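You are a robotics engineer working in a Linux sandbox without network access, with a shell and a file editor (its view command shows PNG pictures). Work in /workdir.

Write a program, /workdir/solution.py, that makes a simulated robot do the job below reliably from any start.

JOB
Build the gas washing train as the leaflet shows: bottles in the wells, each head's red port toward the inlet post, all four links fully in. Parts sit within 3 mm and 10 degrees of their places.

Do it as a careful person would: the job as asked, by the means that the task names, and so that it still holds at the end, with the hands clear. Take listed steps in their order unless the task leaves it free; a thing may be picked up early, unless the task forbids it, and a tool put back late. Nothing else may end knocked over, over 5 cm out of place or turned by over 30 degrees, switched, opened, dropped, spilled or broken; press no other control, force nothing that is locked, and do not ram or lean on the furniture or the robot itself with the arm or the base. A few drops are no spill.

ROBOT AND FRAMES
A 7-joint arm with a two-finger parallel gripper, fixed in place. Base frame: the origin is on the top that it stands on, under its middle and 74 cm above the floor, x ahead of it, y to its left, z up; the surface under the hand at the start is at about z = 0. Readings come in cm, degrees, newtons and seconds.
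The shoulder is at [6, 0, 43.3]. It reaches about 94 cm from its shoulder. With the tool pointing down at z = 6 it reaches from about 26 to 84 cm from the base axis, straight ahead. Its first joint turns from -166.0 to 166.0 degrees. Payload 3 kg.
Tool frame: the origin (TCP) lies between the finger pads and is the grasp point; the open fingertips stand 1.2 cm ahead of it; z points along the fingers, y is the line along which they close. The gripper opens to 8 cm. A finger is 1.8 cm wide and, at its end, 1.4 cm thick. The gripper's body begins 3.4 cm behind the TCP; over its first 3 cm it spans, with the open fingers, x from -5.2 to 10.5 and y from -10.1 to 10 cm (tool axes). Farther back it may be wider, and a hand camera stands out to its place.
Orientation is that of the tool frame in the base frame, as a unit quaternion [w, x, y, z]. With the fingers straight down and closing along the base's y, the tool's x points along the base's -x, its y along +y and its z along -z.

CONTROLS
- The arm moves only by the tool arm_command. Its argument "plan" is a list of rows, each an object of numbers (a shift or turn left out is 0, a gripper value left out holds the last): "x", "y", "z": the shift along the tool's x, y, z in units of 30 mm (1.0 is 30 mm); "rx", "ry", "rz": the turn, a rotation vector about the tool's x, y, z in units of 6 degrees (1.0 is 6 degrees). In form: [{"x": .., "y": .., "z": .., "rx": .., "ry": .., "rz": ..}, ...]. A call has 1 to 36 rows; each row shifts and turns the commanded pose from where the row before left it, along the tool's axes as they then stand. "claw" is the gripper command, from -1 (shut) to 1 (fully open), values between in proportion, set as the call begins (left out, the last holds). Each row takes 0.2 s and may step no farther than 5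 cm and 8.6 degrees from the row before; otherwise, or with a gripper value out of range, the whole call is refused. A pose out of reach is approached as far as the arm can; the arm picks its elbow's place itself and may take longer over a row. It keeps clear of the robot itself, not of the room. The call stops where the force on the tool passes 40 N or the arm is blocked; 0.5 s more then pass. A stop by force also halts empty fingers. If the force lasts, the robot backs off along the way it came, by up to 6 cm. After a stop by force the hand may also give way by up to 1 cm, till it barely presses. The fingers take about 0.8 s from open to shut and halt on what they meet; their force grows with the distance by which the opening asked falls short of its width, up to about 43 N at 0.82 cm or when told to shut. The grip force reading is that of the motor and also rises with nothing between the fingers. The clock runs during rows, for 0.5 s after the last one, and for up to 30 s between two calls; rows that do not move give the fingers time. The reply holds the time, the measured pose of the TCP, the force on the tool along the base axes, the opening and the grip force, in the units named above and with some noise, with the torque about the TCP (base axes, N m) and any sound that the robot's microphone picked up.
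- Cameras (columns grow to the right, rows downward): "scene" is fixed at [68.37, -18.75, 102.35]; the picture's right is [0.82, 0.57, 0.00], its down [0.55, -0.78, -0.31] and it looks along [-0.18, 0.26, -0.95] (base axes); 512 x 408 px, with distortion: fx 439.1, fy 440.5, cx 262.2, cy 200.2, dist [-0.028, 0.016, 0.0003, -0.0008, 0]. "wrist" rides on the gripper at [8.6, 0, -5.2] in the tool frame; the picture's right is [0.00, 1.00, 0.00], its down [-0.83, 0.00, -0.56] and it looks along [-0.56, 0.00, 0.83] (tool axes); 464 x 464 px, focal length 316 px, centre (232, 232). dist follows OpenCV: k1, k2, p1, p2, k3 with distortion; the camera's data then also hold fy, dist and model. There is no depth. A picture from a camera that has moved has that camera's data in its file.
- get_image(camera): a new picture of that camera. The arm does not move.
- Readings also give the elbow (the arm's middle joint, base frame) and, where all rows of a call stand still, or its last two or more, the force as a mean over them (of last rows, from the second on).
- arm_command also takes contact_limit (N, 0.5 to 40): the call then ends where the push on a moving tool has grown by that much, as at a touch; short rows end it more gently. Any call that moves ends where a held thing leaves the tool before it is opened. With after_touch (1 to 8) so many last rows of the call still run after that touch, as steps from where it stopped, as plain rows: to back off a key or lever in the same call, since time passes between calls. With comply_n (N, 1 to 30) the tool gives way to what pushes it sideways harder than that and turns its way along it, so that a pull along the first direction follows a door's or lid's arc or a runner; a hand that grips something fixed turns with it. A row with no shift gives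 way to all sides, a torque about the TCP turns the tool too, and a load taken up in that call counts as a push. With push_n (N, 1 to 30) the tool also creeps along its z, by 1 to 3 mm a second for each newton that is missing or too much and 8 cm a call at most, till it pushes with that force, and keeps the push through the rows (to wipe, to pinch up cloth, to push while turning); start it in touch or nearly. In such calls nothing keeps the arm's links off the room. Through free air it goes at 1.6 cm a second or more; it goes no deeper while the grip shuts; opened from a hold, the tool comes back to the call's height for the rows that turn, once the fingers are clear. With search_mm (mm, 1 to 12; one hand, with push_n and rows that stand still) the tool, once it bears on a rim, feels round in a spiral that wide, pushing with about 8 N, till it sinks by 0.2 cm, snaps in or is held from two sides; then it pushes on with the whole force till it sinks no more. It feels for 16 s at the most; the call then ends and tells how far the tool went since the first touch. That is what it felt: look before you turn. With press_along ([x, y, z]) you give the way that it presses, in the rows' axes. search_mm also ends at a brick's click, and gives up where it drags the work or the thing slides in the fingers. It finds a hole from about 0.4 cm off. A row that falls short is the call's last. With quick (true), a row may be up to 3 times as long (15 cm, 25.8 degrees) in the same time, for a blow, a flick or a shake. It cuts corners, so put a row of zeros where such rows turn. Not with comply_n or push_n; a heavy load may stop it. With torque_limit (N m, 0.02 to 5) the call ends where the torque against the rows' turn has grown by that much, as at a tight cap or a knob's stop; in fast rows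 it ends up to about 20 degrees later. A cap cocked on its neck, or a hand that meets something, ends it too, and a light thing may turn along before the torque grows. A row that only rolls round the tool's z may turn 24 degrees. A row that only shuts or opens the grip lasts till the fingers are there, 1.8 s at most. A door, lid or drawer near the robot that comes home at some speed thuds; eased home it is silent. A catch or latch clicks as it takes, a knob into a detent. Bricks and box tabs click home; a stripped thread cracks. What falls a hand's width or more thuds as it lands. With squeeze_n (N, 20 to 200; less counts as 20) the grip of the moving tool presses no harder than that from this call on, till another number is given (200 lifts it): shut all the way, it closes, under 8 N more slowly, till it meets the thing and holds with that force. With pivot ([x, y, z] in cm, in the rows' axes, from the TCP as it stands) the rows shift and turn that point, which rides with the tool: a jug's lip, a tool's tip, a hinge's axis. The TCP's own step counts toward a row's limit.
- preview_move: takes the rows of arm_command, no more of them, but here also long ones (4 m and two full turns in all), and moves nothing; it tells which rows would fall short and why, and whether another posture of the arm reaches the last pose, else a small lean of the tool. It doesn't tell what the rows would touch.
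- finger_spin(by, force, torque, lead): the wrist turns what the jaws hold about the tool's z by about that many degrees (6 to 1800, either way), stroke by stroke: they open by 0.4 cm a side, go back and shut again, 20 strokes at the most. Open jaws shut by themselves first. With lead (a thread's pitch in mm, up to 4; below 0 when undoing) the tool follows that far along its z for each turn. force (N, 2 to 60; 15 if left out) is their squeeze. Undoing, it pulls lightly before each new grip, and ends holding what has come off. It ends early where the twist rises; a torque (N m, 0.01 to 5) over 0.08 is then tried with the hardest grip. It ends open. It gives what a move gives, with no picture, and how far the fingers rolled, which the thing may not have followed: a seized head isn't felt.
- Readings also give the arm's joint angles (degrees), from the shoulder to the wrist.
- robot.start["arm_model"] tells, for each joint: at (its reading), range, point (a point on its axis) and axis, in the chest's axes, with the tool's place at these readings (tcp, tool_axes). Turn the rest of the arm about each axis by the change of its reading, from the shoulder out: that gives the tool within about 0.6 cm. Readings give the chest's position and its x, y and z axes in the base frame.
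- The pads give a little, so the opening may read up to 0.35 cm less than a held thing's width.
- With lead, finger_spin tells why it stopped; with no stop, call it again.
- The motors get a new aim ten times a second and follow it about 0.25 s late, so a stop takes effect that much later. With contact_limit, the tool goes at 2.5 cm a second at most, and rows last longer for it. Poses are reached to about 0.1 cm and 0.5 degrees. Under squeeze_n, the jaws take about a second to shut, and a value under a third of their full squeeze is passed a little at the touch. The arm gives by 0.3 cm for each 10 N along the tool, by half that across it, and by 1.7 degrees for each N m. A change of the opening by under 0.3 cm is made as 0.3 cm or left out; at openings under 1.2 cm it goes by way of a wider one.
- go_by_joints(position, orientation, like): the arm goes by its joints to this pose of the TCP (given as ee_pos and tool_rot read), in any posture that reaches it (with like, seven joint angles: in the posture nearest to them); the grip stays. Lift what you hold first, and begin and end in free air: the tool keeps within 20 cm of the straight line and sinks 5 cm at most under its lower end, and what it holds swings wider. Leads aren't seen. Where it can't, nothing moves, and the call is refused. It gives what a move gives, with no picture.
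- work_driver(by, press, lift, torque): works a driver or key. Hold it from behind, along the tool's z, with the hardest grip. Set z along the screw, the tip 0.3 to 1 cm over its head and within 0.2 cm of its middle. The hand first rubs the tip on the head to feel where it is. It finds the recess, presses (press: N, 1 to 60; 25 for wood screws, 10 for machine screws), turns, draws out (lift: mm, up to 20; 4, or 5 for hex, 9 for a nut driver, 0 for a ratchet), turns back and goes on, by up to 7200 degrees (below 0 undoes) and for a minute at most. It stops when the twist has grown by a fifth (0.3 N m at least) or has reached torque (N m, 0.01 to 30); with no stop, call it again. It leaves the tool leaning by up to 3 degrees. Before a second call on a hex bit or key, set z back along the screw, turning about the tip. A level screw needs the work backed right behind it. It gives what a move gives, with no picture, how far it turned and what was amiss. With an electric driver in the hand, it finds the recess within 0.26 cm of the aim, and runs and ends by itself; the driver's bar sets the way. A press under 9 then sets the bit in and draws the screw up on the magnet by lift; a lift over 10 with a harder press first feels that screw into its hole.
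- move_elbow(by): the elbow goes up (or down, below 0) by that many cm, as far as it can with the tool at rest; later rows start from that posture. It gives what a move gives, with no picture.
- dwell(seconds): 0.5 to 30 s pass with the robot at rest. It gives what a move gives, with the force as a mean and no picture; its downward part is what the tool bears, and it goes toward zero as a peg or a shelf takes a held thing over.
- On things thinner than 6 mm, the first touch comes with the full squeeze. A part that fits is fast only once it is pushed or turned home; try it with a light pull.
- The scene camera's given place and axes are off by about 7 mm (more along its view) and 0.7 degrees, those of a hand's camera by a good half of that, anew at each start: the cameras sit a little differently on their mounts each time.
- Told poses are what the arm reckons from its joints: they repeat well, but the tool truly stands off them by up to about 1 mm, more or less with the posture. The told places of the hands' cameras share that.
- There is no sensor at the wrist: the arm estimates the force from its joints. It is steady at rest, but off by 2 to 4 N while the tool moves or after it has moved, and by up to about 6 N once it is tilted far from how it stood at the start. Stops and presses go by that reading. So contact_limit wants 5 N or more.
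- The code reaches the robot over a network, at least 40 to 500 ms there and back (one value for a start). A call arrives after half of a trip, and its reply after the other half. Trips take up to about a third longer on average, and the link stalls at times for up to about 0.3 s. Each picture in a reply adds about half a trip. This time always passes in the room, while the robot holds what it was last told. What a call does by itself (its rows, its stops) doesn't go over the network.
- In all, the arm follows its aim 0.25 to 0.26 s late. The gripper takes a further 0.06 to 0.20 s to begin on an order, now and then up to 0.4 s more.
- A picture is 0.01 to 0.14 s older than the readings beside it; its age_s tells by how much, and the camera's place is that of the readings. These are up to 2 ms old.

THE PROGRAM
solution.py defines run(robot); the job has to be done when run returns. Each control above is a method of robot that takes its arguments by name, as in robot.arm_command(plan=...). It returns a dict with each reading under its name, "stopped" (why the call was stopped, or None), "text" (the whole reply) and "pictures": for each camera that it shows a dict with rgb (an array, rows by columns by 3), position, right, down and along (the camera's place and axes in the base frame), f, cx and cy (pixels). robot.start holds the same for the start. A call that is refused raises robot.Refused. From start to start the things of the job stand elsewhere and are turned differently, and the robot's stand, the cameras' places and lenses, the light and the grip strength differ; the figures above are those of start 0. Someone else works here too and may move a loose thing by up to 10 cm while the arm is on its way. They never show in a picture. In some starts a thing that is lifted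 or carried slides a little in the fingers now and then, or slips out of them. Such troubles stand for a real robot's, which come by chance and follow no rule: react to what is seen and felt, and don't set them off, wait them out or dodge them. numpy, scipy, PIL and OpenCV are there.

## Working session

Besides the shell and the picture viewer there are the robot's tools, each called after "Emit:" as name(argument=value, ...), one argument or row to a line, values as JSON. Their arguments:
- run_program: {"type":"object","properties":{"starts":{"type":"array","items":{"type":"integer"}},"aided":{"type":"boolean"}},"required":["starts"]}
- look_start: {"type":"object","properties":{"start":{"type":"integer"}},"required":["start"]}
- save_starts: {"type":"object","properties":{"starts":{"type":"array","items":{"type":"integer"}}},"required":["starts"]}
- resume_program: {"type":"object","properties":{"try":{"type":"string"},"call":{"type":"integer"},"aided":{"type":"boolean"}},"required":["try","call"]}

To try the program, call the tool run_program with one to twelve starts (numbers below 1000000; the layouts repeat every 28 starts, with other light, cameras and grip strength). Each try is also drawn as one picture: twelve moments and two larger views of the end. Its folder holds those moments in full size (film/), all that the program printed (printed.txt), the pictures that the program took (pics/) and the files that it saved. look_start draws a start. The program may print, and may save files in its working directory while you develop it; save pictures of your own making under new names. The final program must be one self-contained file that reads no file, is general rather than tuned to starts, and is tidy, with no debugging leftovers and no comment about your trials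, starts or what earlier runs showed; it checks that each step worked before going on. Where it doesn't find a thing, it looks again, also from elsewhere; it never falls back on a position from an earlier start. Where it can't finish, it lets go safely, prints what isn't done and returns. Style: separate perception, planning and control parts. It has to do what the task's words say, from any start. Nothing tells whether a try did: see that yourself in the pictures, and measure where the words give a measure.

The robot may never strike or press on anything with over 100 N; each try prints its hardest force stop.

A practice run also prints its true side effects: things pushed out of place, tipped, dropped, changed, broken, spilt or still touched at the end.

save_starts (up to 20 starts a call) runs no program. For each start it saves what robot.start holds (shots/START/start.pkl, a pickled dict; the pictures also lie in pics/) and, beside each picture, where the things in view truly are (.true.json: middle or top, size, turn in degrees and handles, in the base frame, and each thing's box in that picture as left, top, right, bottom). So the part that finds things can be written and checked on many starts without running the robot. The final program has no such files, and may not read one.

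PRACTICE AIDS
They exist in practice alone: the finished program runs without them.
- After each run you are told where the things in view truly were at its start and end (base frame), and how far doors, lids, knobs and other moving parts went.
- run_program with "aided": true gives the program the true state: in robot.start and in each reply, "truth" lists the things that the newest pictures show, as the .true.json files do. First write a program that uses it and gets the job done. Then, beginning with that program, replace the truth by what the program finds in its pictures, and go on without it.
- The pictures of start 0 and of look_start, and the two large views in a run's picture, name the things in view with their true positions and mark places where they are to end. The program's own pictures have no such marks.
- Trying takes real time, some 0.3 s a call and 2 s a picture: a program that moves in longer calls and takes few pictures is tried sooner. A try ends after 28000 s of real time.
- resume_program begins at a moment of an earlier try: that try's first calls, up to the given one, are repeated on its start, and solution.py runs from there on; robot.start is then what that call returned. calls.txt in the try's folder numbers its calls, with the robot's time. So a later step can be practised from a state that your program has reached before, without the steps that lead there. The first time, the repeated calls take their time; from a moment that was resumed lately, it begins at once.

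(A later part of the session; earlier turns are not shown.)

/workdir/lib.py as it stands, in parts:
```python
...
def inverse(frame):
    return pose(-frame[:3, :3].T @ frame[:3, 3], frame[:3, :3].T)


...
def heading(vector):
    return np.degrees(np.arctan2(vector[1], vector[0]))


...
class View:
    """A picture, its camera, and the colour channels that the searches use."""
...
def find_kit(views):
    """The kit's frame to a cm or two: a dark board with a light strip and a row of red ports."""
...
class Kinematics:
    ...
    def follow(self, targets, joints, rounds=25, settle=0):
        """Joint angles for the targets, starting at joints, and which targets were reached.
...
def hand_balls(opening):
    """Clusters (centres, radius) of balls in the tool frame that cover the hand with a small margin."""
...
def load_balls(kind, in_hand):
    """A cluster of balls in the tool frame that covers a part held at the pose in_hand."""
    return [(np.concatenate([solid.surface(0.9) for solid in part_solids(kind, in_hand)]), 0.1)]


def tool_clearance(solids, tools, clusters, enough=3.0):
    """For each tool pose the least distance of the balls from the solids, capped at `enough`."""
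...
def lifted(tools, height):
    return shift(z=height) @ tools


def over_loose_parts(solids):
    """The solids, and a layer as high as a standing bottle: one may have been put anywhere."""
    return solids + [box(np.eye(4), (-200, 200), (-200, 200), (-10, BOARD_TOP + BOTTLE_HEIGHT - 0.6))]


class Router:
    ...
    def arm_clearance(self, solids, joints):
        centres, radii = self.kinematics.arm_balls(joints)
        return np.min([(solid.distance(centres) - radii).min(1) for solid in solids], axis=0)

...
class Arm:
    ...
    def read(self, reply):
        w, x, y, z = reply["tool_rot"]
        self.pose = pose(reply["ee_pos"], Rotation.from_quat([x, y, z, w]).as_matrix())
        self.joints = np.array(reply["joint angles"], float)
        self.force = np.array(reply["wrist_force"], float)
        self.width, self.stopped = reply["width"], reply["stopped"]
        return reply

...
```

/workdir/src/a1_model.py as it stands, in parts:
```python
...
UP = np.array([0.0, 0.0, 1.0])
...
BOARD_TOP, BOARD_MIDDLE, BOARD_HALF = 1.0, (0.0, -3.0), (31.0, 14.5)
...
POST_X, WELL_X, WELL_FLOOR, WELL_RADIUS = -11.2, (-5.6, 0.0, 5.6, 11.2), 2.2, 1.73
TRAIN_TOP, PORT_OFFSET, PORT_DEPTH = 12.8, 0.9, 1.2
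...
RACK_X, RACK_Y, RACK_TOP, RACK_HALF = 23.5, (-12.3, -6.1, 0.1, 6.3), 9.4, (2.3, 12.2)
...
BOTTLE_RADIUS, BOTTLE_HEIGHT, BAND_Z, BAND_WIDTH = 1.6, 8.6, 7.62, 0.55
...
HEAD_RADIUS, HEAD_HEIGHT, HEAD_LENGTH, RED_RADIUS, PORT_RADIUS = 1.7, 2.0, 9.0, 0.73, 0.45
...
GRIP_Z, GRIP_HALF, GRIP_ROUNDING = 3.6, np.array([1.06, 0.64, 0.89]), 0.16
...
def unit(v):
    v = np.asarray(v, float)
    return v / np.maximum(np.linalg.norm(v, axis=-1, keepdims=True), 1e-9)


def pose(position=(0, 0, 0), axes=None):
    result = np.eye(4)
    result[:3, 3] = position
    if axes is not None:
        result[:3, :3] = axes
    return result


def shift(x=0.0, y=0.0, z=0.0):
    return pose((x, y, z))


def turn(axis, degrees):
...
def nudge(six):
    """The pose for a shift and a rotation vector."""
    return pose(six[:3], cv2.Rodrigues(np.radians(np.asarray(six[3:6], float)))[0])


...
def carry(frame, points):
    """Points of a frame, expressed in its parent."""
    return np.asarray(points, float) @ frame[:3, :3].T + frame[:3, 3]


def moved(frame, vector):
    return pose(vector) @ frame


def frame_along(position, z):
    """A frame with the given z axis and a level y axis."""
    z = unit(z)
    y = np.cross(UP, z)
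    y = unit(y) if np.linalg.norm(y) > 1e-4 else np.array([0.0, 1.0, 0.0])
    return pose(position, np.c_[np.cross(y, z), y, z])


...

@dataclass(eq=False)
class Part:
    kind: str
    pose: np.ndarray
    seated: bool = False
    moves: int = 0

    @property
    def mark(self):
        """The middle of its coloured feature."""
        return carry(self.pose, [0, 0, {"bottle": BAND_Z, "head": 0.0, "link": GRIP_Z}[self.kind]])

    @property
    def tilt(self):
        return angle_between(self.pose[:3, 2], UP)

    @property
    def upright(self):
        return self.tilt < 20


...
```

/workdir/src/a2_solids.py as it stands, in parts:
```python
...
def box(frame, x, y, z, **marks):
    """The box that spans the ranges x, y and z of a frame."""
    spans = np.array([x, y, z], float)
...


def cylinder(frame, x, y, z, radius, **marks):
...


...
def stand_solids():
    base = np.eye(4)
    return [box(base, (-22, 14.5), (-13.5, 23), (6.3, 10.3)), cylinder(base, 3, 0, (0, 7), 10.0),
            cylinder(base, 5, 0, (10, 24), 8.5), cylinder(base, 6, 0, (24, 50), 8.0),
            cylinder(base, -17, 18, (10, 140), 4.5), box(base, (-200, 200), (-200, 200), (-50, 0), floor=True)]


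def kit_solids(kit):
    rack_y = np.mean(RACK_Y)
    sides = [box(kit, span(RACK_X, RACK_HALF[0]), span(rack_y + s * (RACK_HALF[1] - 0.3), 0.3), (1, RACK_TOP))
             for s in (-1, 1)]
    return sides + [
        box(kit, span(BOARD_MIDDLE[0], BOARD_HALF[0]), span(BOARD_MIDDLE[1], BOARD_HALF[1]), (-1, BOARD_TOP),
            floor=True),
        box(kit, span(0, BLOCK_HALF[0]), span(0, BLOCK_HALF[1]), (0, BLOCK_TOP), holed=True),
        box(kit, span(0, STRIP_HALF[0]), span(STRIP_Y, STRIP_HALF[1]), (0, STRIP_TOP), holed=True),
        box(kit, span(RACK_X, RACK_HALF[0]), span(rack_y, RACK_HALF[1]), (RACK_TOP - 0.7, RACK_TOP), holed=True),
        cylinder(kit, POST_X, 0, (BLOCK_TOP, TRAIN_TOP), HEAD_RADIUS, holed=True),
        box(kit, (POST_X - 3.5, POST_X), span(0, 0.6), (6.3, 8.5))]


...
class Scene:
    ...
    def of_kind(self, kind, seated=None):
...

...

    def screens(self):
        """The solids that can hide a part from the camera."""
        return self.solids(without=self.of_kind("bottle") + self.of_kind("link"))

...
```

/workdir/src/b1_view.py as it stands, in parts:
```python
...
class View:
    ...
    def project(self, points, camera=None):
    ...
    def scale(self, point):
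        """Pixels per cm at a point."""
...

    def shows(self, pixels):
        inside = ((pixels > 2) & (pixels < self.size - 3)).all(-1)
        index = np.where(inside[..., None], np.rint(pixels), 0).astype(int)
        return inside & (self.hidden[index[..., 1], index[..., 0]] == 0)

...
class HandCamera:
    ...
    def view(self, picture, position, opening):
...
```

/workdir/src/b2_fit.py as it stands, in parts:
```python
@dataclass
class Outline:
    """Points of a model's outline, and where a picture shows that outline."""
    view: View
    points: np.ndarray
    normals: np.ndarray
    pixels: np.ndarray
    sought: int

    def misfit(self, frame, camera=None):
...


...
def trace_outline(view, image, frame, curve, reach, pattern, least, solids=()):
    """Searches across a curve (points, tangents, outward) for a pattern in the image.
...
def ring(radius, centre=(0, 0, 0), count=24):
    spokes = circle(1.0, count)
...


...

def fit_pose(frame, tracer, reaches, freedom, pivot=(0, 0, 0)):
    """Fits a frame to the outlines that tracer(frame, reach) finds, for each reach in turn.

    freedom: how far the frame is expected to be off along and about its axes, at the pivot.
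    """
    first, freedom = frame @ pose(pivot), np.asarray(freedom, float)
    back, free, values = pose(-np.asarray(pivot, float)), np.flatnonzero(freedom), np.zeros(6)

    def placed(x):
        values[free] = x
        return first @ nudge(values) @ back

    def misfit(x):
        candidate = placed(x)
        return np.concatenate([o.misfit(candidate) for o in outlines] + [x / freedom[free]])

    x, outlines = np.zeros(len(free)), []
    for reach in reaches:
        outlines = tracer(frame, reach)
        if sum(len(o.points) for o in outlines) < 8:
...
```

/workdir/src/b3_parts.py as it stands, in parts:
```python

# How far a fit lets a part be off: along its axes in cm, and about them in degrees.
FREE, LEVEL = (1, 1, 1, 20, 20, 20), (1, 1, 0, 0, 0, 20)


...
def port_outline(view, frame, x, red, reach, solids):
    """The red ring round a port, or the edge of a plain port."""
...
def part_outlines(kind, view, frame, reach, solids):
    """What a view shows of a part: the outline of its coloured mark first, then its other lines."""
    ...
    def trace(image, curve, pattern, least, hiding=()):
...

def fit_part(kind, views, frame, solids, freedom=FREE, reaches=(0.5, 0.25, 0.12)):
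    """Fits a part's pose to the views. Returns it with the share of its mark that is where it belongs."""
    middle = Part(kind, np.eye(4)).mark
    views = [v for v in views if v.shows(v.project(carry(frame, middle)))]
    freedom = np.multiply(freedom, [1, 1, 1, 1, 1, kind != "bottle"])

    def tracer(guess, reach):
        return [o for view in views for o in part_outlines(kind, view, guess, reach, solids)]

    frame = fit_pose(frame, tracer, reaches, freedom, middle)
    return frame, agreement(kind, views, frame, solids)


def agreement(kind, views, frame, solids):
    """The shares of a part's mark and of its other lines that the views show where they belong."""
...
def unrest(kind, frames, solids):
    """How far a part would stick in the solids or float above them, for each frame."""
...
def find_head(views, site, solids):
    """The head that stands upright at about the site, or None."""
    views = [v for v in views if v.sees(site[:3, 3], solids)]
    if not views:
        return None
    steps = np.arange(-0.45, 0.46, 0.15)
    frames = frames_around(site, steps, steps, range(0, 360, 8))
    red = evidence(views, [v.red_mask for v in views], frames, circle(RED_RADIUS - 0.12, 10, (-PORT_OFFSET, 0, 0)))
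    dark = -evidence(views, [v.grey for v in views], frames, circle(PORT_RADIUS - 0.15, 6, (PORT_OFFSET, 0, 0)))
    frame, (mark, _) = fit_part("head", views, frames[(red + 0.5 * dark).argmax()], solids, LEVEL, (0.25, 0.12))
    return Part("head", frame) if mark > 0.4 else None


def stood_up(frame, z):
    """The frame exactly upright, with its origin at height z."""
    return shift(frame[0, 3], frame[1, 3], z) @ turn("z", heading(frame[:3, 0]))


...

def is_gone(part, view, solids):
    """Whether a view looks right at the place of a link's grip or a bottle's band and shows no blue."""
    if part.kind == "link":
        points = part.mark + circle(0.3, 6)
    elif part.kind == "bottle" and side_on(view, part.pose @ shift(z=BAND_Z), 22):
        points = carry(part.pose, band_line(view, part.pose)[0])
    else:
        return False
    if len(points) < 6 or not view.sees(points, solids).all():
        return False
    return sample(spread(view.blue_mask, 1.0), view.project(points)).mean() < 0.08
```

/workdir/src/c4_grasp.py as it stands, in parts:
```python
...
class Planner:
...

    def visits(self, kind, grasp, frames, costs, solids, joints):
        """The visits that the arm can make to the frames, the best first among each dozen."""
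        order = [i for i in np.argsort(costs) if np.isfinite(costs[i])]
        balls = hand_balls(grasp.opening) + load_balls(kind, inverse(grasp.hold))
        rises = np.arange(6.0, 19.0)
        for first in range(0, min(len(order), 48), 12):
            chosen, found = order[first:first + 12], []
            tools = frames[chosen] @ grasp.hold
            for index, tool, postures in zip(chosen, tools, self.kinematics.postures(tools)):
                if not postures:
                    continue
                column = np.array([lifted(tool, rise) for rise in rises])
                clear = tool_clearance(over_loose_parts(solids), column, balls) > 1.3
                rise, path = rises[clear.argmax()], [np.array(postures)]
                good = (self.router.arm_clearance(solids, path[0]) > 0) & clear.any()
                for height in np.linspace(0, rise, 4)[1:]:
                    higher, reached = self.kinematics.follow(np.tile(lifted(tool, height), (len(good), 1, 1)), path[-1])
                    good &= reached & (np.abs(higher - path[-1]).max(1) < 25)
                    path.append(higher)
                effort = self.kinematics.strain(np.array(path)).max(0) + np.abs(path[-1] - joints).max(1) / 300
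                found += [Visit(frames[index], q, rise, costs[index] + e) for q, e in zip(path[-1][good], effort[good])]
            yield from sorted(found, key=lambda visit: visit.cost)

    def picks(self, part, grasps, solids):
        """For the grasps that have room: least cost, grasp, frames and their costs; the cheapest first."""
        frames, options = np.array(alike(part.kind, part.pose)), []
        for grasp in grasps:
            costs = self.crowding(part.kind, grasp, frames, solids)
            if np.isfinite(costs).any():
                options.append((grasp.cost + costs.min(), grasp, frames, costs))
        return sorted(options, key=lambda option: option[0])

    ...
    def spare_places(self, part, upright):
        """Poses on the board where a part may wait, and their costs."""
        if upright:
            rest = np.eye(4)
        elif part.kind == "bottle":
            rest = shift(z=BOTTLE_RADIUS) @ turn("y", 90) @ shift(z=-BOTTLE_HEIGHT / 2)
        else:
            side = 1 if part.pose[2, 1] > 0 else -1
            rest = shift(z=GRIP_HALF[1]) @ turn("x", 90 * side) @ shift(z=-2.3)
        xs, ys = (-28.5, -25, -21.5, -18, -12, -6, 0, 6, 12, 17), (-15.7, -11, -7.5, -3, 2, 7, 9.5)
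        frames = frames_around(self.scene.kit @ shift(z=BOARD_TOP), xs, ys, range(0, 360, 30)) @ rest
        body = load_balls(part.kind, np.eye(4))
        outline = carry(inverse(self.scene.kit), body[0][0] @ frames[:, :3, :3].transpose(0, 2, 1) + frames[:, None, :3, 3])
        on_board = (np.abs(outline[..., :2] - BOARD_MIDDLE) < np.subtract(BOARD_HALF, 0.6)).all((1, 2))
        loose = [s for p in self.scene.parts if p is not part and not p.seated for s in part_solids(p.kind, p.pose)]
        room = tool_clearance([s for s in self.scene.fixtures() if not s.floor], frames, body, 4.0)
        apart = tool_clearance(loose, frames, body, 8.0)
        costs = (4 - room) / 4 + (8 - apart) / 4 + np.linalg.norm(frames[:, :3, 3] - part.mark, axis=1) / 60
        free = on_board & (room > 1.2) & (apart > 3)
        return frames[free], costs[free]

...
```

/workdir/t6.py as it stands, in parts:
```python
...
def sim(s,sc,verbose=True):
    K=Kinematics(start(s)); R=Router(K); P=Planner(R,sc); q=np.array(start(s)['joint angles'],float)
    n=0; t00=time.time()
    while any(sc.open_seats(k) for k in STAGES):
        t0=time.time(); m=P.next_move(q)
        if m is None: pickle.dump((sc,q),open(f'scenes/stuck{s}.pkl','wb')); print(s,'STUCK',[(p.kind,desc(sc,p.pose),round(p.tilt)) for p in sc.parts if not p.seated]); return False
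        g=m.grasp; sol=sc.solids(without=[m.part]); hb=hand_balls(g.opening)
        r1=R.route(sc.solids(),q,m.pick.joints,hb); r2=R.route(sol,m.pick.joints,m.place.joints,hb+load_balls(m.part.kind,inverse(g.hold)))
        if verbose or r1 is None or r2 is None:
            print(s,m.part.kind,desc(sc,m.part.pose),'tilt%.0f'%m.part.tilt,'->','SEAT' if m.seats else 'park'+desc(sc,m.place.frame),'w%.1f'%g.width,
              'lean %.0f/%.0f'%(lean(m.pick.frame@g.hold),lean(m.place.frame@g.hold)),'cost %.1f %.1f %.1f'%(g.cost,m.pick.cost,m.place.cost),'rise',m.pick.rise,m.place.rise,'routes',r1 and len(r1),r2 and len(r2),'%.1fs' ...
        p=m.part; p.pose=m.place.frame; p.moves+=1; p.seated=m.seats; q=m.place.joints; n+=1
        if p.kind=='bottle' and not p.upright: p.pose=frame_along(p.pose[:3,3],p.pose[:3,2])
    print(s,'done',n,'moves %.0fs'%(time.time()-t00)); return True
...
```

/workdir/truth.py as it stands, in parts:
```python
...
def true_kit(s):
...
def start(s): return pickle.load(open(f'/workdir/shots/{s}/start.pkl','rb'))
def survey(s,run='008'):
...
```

```bash
cd /workdir && cat exp4.py | head -60; cat > t1.py <<'E'
from truth import *
out=[]
for s in range(30):
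    st=start(s); sc,k=find_kit([View(st['pictures']['scene'])]); 
    try: d=inverse(true_kit(s))@k; out.append(f"{s}:{sc:.2f}/{np.linalg.norm(d[:2,3]):.1f}/{heading(d[:3,0]):.0f}")
    except Exception as e: out.append(f"{s}:{sc:.2f}/?")
print(' '.join(out))
for s in (1,9,17,23):
    k,V=survey(s); print(s,[round(find_kit([V[i] for i in I])[0],2) for I in ([0,3,7],[0],[1],[2],[0,1],[3])])
E
python3 t1.py 2>&1 | tail
```

```text
import pickle,time
SURVEY=(((-20,-6,42),(-29,-4,0),0),((-24,6,40),(-26,9,0),60),((-3,8,40),(-3,14,0),0),((-4,-12,40),(-6,-6,0),60),
 ((-10,-7,27),(-8,-7,5),0),((-6,-7,27),(-7,-7,5),180),((0,-22,25),(-2,-6,4),90),((15,-12,38),(16,-6,0),60),((27,0,34),(25,0,0),180),((13,2,32),(14,4,3),0))
def run(robot):
    arm=Arm(robot); router=Router(arm.kinematics); scene=Scene()
    _,scene.kit=find_kit([View(robot.start['pictures']['scene'])])
    balls=hand_balls(8); log=[]
    for eye,target,facing in SURVEY:
        tools=[];costs=[]
        for d in range(-180,180,30):
            for pull in (0,5):
                tools.append(camera_tool(carry(scene.kit,np.subtract(eye,(pull*np.sign(eye[0]),0,0))),carry(scene.kit,target),heading(scene.kit[:3,0])+facing+d)); costs.append(abs(d)/30+pull/3)
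        q,i=choose_viewpoint(router,scene.solids(),arm.joints,balls,tools,costs)
        if q is None: print('none',eye); continue
        stops=router.route(scene.solids(),arm.joints,q,balls)
        if stops is None: print('noroute',eye); continue
        try:
            for s in stops: arm.swing(s)
        except Trouble as e: print(e)
        if np.abs(q-arm.joints).max()>4 or costs[i]>1 or len(stops)>1: print(eye,costs[i],len(stops),q.round(),arm.joints.round())
        p=arm.picture('wrist'); log.append((dict(p),arm.pose.copy(),arm.width))
    pickle.dump(log,open('log.pkl','wb'))
0:0.54/2.4/0 1:0.55/2.5/0 2:0.57/0.8/0 3:0.56/1.7/-1 4:0.60/0.9/0 5:0.58/0.7/0 6:0.57/0.2/0 7:0.55/2.6/-1 8:0.56/1.3/-1 9:0.44/1.3/1 10:0.49/0.5/0 11:0.57/0.6/1 12:0.57/0.5/0 13:0.48/1.0/0 14:0.57/1.4/0 15:0.55/1.6/1 16:0.60/1.0/0 17:0.57/1.3/0 18:0.59/1.0/0 19:0.53/1.6/1 20:0.49/2.1/0 21:0.58/0.6/0 22:0.54/1.6/-1 23:0.60/1.4/0 24:0.53/2.4/0 25:0.60/0.5/-1 26:0.52/1.2/0 27:0.57/0.6/1 28:0.58/0.3/0 29:0.60/0.3/0
1 [0.58, 0.21, 0.17, 0.2, 0.21, 0.44]
9 [0.54, 0.2, 0.19, 0.18, 0.22, 0.41]
17 [0.58, 0.21, 0.17, 0.2, 0.22, 0.44]
23 [0.57, 0.19, 0.17, 0.19, 0.19, 0.42]
```

```bash
cd /workdir && python3 - <<'E'
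import re
def sub(f,a,b):
    s=open(f).read(); assert s.count(a)==1,(f,a,s.count(a)); open(f,'w').write(s.replace(a,b))
# --- fitting with a pivot frame
sub('src/b2_fit.py','''def fit_pose(frame, tracer, reaches, freedom, pivot=(0, 0, 0)):
    """Fits a frame to the outlines that tracer(frame, reach) finds, for each reach in turn.

    freedom: how far the frame is expected to be off along and about its axes, at the pivot.
    """
    first, freedom = frame @ pose(pivot), np.asarray(freedom, float)
    back, free, values = pose(-np.asarray(pivot, float)), np.flatnonzero(freedom), np.zeros(6)

    def placed(x):
        values[free] = x
        return first @ nudge(values) @ back
''','''def fit_pose(frame, tracer, reaches, freedom, pivot):
    """Fits a frame to the outlines that tracer(frame, reach) finds, for each reach in turn.

    freedom: how far the frame is expected to be off along and about the axes of the frame `pivot`.
    """
    back, freedom = inverse(pivot) @ frame, np.asarray(freedom, float)
    free, values = np.flatnonzero(freedom), np.zeros(6)

    def placed(x):
        values[free] = x
        return pivot @ nudge(values) @ back
''')
sub('src/b3_parts.py','''def fit_part(kind, views, frame, solids, freedom=FREE, reaches=(0.5, 0.25, 0.12)):
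    """Fits a part's pose to the views. Returns it with the share of its mark that is where it belongs."""
    middle = Part(kind, np.eye(4)).mark
    views = [v for v in views if v.shows(v.project(carry(frame, middle)))]
    freedom = np.multiply(freedom, [1, 1, 1, 1, 1, kind != "bottle"])

    def tracer(guess, reach):
        return [o for view in views for o in part_outlines(kind, view, guess, reach, solids)]

    frame = fit_pose(frame, tracer, reaches, freedom, middle)
    return frame, agreement(kind, views, frame, solids)
''','''def fit_part(kind, views, frame, solids, freedom=FREE, reaches=(0.5, 0.25, 0.12), pivot=None):
    """Fits a part's pose to the views. Returns it with its agreement."""
    mark = Part(kind, frame).mark
    views = [v for v in views if v.covers(v.project(mark))]

    def tracer(guess, reach):
        return [o for view in views for o in part_outlines(kind, view, guess, reach, solids)]

    frame = fit_pose(frame, tracer, reaches, freedom, pose(mark) if pivot is None else pivot)
    return frame, agreement(kind, views, frame, solids)
''')
sub('src/b3_parts.py','''# How far a fit lets a part be off: along its axes in cm, and about them in degrees.
FREE, LEVEL = (1, 1, 1, 20, 20, 20), (1, 1, 0, 0, 0, 20)
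''','''# How far a fit lets a part be off: along three axes in cm, and about them in degrees.
FREE, LEVEL, SLIDING = (1, 1, 1, 20, 20, 20), (1, 1, 0, 0, 0, 20), (1, 1, 0, 0, 0, 0)
''')
sub('src/b1_view.py','''    def shows(self, pixels):
        inside = ((pixels > 2) & (pixels < self.size - 3)).all(-1)
''','''    def covers(self, pixels):
        return ((pixels > 2) & (pixels < self.size - 3)).all(-1)

    def shows(self, pixels):
        inside = self.covers(pixels)
''')
s=open('src/b3_parts.py').read()
a=s.index('def stood_up('); b=s.index('def is_gone(')
s=s[:a]+'''def resting_poses(part, level):
    """The part's pose made exact for each way it can rest on something level; level is the table's height."""
    frame, poses = part.pose, []
    if part.tilt < 7:
        floors = {"bottle": (0, BOARD_TOP, WELL_FLOOR), "link": (0, BOARD_TOP, TRAIN_TOP - PORT_DEPTH),
                  "head": (RACK_TOP + HEAD_HEIGHT, TRAIN_TOP)}[part.kind]
        poses = [shift(*part.mark[:2], level + z) @ turn("z", heading(frame[:3, 0])) for z in floors]
    elif abs(part.tilt - 90) < 14 and (part.kind == "bottle" or part.kind == "link" and abs(frame[2, 1]) > 0.99):
        height, back = (BOTTLE_RADIUS, BAND_Z) if part.kind == "bottle" else (GRIP_HALF[1], GRIP_Z)
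        flat = turn("z", heading(frame[:3, 2])) @ turn("y", 90) @ turn("z", -90 * np.sign(frame[2, 1] or 1))
        poses = [shift(*part.mark[:2], level + z + height) @ flat @ shift(z=-back) for z in (0, BOARD_TOP)]
    return [p for p in poses if abs(Part(part.kind, p).mark[2] - part.mark[2]) < 0.3]


def settle(part, views, scene):
    """Refits a part, knowing that it rests on something level, if the views allow for that."""
    solids = scene.screens(without=[part])
    free = agreement(part.kind, views, part.pose, solids)
    part.level = False
    for guess in resting_poses(part, scene.kit[2, 3]):
        frame, shares = fit_part(part.kind, views, guess, solids, LEVEL, (0.2, 0.12))
        if part.upright or (shares.sum() > free.sum() - 0.15 and unrest(part.kind, frame[None], solids)[0] < 0.15):
            part.pose, part.level = frame, True
    if part.kind == "bottle" and not part.upright:
        part.pose = frame_along(part.pose[:3, 3], part.pose[:3, 2])


def locate_ring(views, point, trace):
    """Where a ring near the point really is, or None. trace(view, frame, reach) finds its outline."""
    def tracer(frame, reach):
        return [trace(view, frame, max(2.0, reach * view.scale(point))) for view in views]

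    frame = fit_pose(pose(point), tracer, (0.3, 0.2, 0.1), SLIDING, pose(point))
    close = sum((np.abs(o.misfit(frame)) < 1.2).sum() for o in tracer(frame, 0.15))
    return frame[:3, 3] if close >= 8 * len(views) else None


def locate_port(views, point, red, solids):
    return locate_ring(views, point, lambda view, frame, reach: port_outline(view, frame, 0, red, reach, solids))


def locate_well(views, point, solids):
    return locate_ring(views, point, lambda view, frame, reach: trace_outline(
        view, view.light, frame, ring(WELL_RADIUS, count=32), reach, "step", 0.025, solids))


'''+s[b:]
s=s.replace('''return Part("head", frame) if mark''','''return Part("head", frame, level=True) if mark''')
open('src/b3_parts.py','w').write(s)
sub('src/a1_model.py','''    seated: bool = False
''','''    level: bool = False  # it is known to stand or lie on something level
    seated: bool = False
''')
sub('src/a2_solids.py','''            cylinder(base, -17, 18, (10, 140), 4.5), box(base, (-200, 200), (-200, 200), (-50, 0), floor=True)]''','''            cylinder(base, -17, 18, (10, 140), 4.5)]''')
sub('src/a2_solids.py','''    return sides + [
''','''    return sides + [
        box(kit, (-200, 200), (-200, 200), (-50, 0), floor=True),
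''')
sub('src/a2_solids.py','''    def screens(self):
        """The solids that can hide a part from the camera."""
        return self.solids(without=self.of_kind("bottle") + self.of_kind("link"))''','''    def screens(self, without=()):
        """The solids that can hide a part from the camera."""
        return self.solids(without=[*without, *self.of_kind("bottle"), *self.of_kind("link")])''')
# --- planner: slanted way out, roll of a parked bottle
s=open('src/c4_grasp.py').read()
a=s.index('@dataclass\nclass Visit'); b=s.index('@dataclass\nclass Move')
s=s[:a]+'''@dataclass
class Visit:
    """The hand's way to a part at `frame`: from the posture `joints` to just above it, then straight down."""
    frame: np.ndarray
    joints: np.ndarray
    cost: float


'''+s[b:]
a=s.index('    def visits('); b=s.index('    def picks(')
s=s[:a]+'''    def way_out(self, kind, tool, postures, balls, solids):
        """For the postures that can leave a tool pose upward: the posture at the top, and the strain on the way."""
        low, outward = lifted(tool, STRAIGHT[kind]), unit((tool[:3, 3] - self.kinematics.shoulder) * [1, 1, 0])
        for drift in (0, 8) if np.linalg.norm(tool[:2, 3]) < 50 else (0, -7):
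            column = np.array([moved(tool, rise * UP + drift * outward) for rise in np.arange(STRAIGHT[kind] + 2, 20)])
            clear = tool_clearance(over_loose_parts(solids), column, balls) > 1.3
            top = column[clear.argmax()]
            stations = [low, (low + top) / 2, top]
            if not clear.any() or (drift and tool_clearance(solids, stations, balls).min() < 0.6):
                continue
            path = [np.array(postures)]
            good = self.router.arm_clearance(solids, path[0]) > 0
            for station in stations:
                joints, reached = self.kinematics.follow(np.tile(station, (len(good), 1, 1)), path[-1])
                good &= reached & (np.abs(joints - path[-1]).max(1) < 25)
                path.append(joints)
            if good.any():
                return list(zip(path[-1][good], self.kinematics.strain(np.array(path)).max(0)[good] + abs(drift) / 20))
        return []

    def visits(self, kind, grasp, frames, costs, solids, joints):
        """The visits that the arm can make to the frames, the best first among each dozen."""
        order = [i for i in np.argsort(costs) if np.isfinite(costs[i])]
        balls = hand_balls(grasp.opening) + load_balls(kind, inverse(grasp.hold))
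        for first in range(0, min(len(order), 48), 12):
            chosen = order[first:first + 12]
            tools = frames[chosen] @ grasp.hold
            found = [Visit(frames[index], top, costs[index] + strain + np.abs(top - joints).max() / 300)
                     for index, tool, postures in zip(chosen, tools, self.kinematics.postures(tools)) if postures
                     for top, strain in self.way_out(kind, tool, postures, balls, solids)]
            yield from sorted(found, key=lambda visit: visit.cost)

'''+s[b:]
s=s.replace('rest = shift(z=BOTTLE_RADIUS) @ turn("y", 90) @','rest = shift(z=BOTTLE_RADIUS) @ turn("y", -90) @')
s=s.replace('@dataclass(eq=False)\nclass Grasp','STRAIGHT = {"bottle": 4.5, "head": 8.0, "link": 3.0}  # how far a part is lifted or lowered plumb\n\n\n@dataclass(eq=False)\nclass Grasp')
open('src/c4_grasp.py','w').write(s)
s=open('t6.py').read().replace(",'rise',m.pick.rise,m.place.rise","")
open('t6.py','w').write(s)
E
python3 build.py && cat > t7.py <<'E'
from truth import *
for s in (1,6,7,9,11,13,17,20,23,24):
    sc=pickle.load(open(f'scenes/{s}.pkl','rb')); k,V=survey(s); o=[]
    for p in sc.parts:
        if p.kind=='link' or p.upright:
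            settle(p,V,sc)
            if not p.upright: o.append((p.kind,round(p.tilt),round(p.pose[2,1],2),p.level))
    print(s,round(k[2,3],2),o)
    pickle.dump(sc,open(f'scenes/{s}.pkl','wb'))
E
python3 t7.py; export OMP_NUM_THREADS=1 OPENBLAS_NUM_THREADS=1; (timeout 500 python3 t6.py 1 9 > o1.txt 2>&1 &  timeout 500 python3 t6.py 7 11 > o2.txt 2>&1; wait); cut -c1-150 o1.txt o2.txt | grep -v "tilt0 -> SEAT"
```

```text
1 0.01 [('link', 93, np.float64(0.96), False)]
6 -0.01 []
7 0.03 [('link', 96, np.float64(0.99), False)]
9 0.09 [('link', 84, np.float64(0.92), False), ('link', 83, np.float64(0.99), False)]
11 0.11 [('link', 90, np.float64(-1.0), True)]
13 -0.0 [('link', 73, np.float64(0.87), False)]
17 -0.0 [('link', 90, np.float64(-1.0), True), ('link', 90, np.float64(-1.0), True)]
20 0.08 [('link', 90, np.float64(-1.0), True), ('link', 102, np.float64(0.98), False)]
23 0.01 [('link', 76, np.float64(0.95), False)]
24 0.0 [('link', 87, np.float64(0.97), False)]
1 link (0.1,-8.6,1.0) tilt0 -> park(12.0,9.5,1.0) w1.3 lean 0/0 cost 0.0 0.7 0.5 routes 1 1 1.1s
1 bottle (-0.8,11.4,1.7) tilt81 -> park(-15.9,-7.3,2.6) w3.2 lean 9/0 cost 0.6 0.4 4.5 routes 1 2 3.8s
1 bottle (-15.9,-7.3,2.6) tilt90 -> SEAT w3.2 lean 52/38 cost 0.6 1.7 0.9 routes 2 3 2.6s
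1 bottle (-32.1,6.3,1.6) tilt90 -> park(-22.9,-3.8,2.6) w3.2 lean 0/0 cost 0.6 1.5 1.1 routes 1 2 3.6s
1 bottle (-22.9,-3.8,2.6) tilt90 -> SEAT w3.2 lean 26/64 cost 0.5 1.6 1.4 routes 2 2 2.7s
1 link (-8.4,-7.8,1.0) tilt0 -> park(-18.0,-7.5,1.0) w1.3 lean 30/30 cost 2.0 1.8 1.0 routes 1 1 1.6s
1 STUCK [('link', '(32.4,-1.4,1.0)', 93)]
9 STUCK [('link', '(-4.1,-17.6,0.7)', 84), ('link', '(-21.6,-16.4,1.3)', 83)]
7 bottle (-32.2,-14.7,1.6) tilt90 -> park(-28.7,-9.6,2.6) w3.2 lean 30/30 cost 0.6 2.0 2.9 routes 1 2 2.2s
7 bottle (-28.7,-9.6,2.6) tilt90 -> SEAT w3.2 lean 26/64 cost 0.5 2.1 1.4 routes 2 3 1.0s
7 link (-12.1,-16.8,1.1) tilt96 -> park(-21.5,-15.7,1.0) w4.4 lean 30/66 cost 0.0 0.9 1.7 routes 2 3 0.9s
7 done 14 moves 17s
11 bottle (0.3,11.4,1.5) tilt69 -> park(-29.3,7.0,2.6) w3.2 lean 6/15 cost 0.0 0.3 0.9 routes 1 2 1.9s
11 bottle (-9.5,11.5,1.5) tilt77 -> park(-19.4,-6.7,2.6) w3.2 lean 13/0 cost 0.6 1.1 3.1 routes 2 2 1.9s
11 bottle (-19.4,-6.7,2.6) tilt90 -> SEAT w3.2 lean 26/64 cost 0.5 2.1 1.6 routes 2 3 1.0s
11 bottle (-29.3,7.0,2.6) tilt90 -> SEAT w3.2 lean 26/64 cost 0.5 1.6 2.3 routes 2 3 1.1s
11 link (-2.5,-19.9,1.6) tilt90 -> park(-21.5,-15.7,1.0) w4.4 lean 24/66 cost 0.0 1.2 1.6 routes 3 3 1.1s
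11 done 15 moves 19s
```

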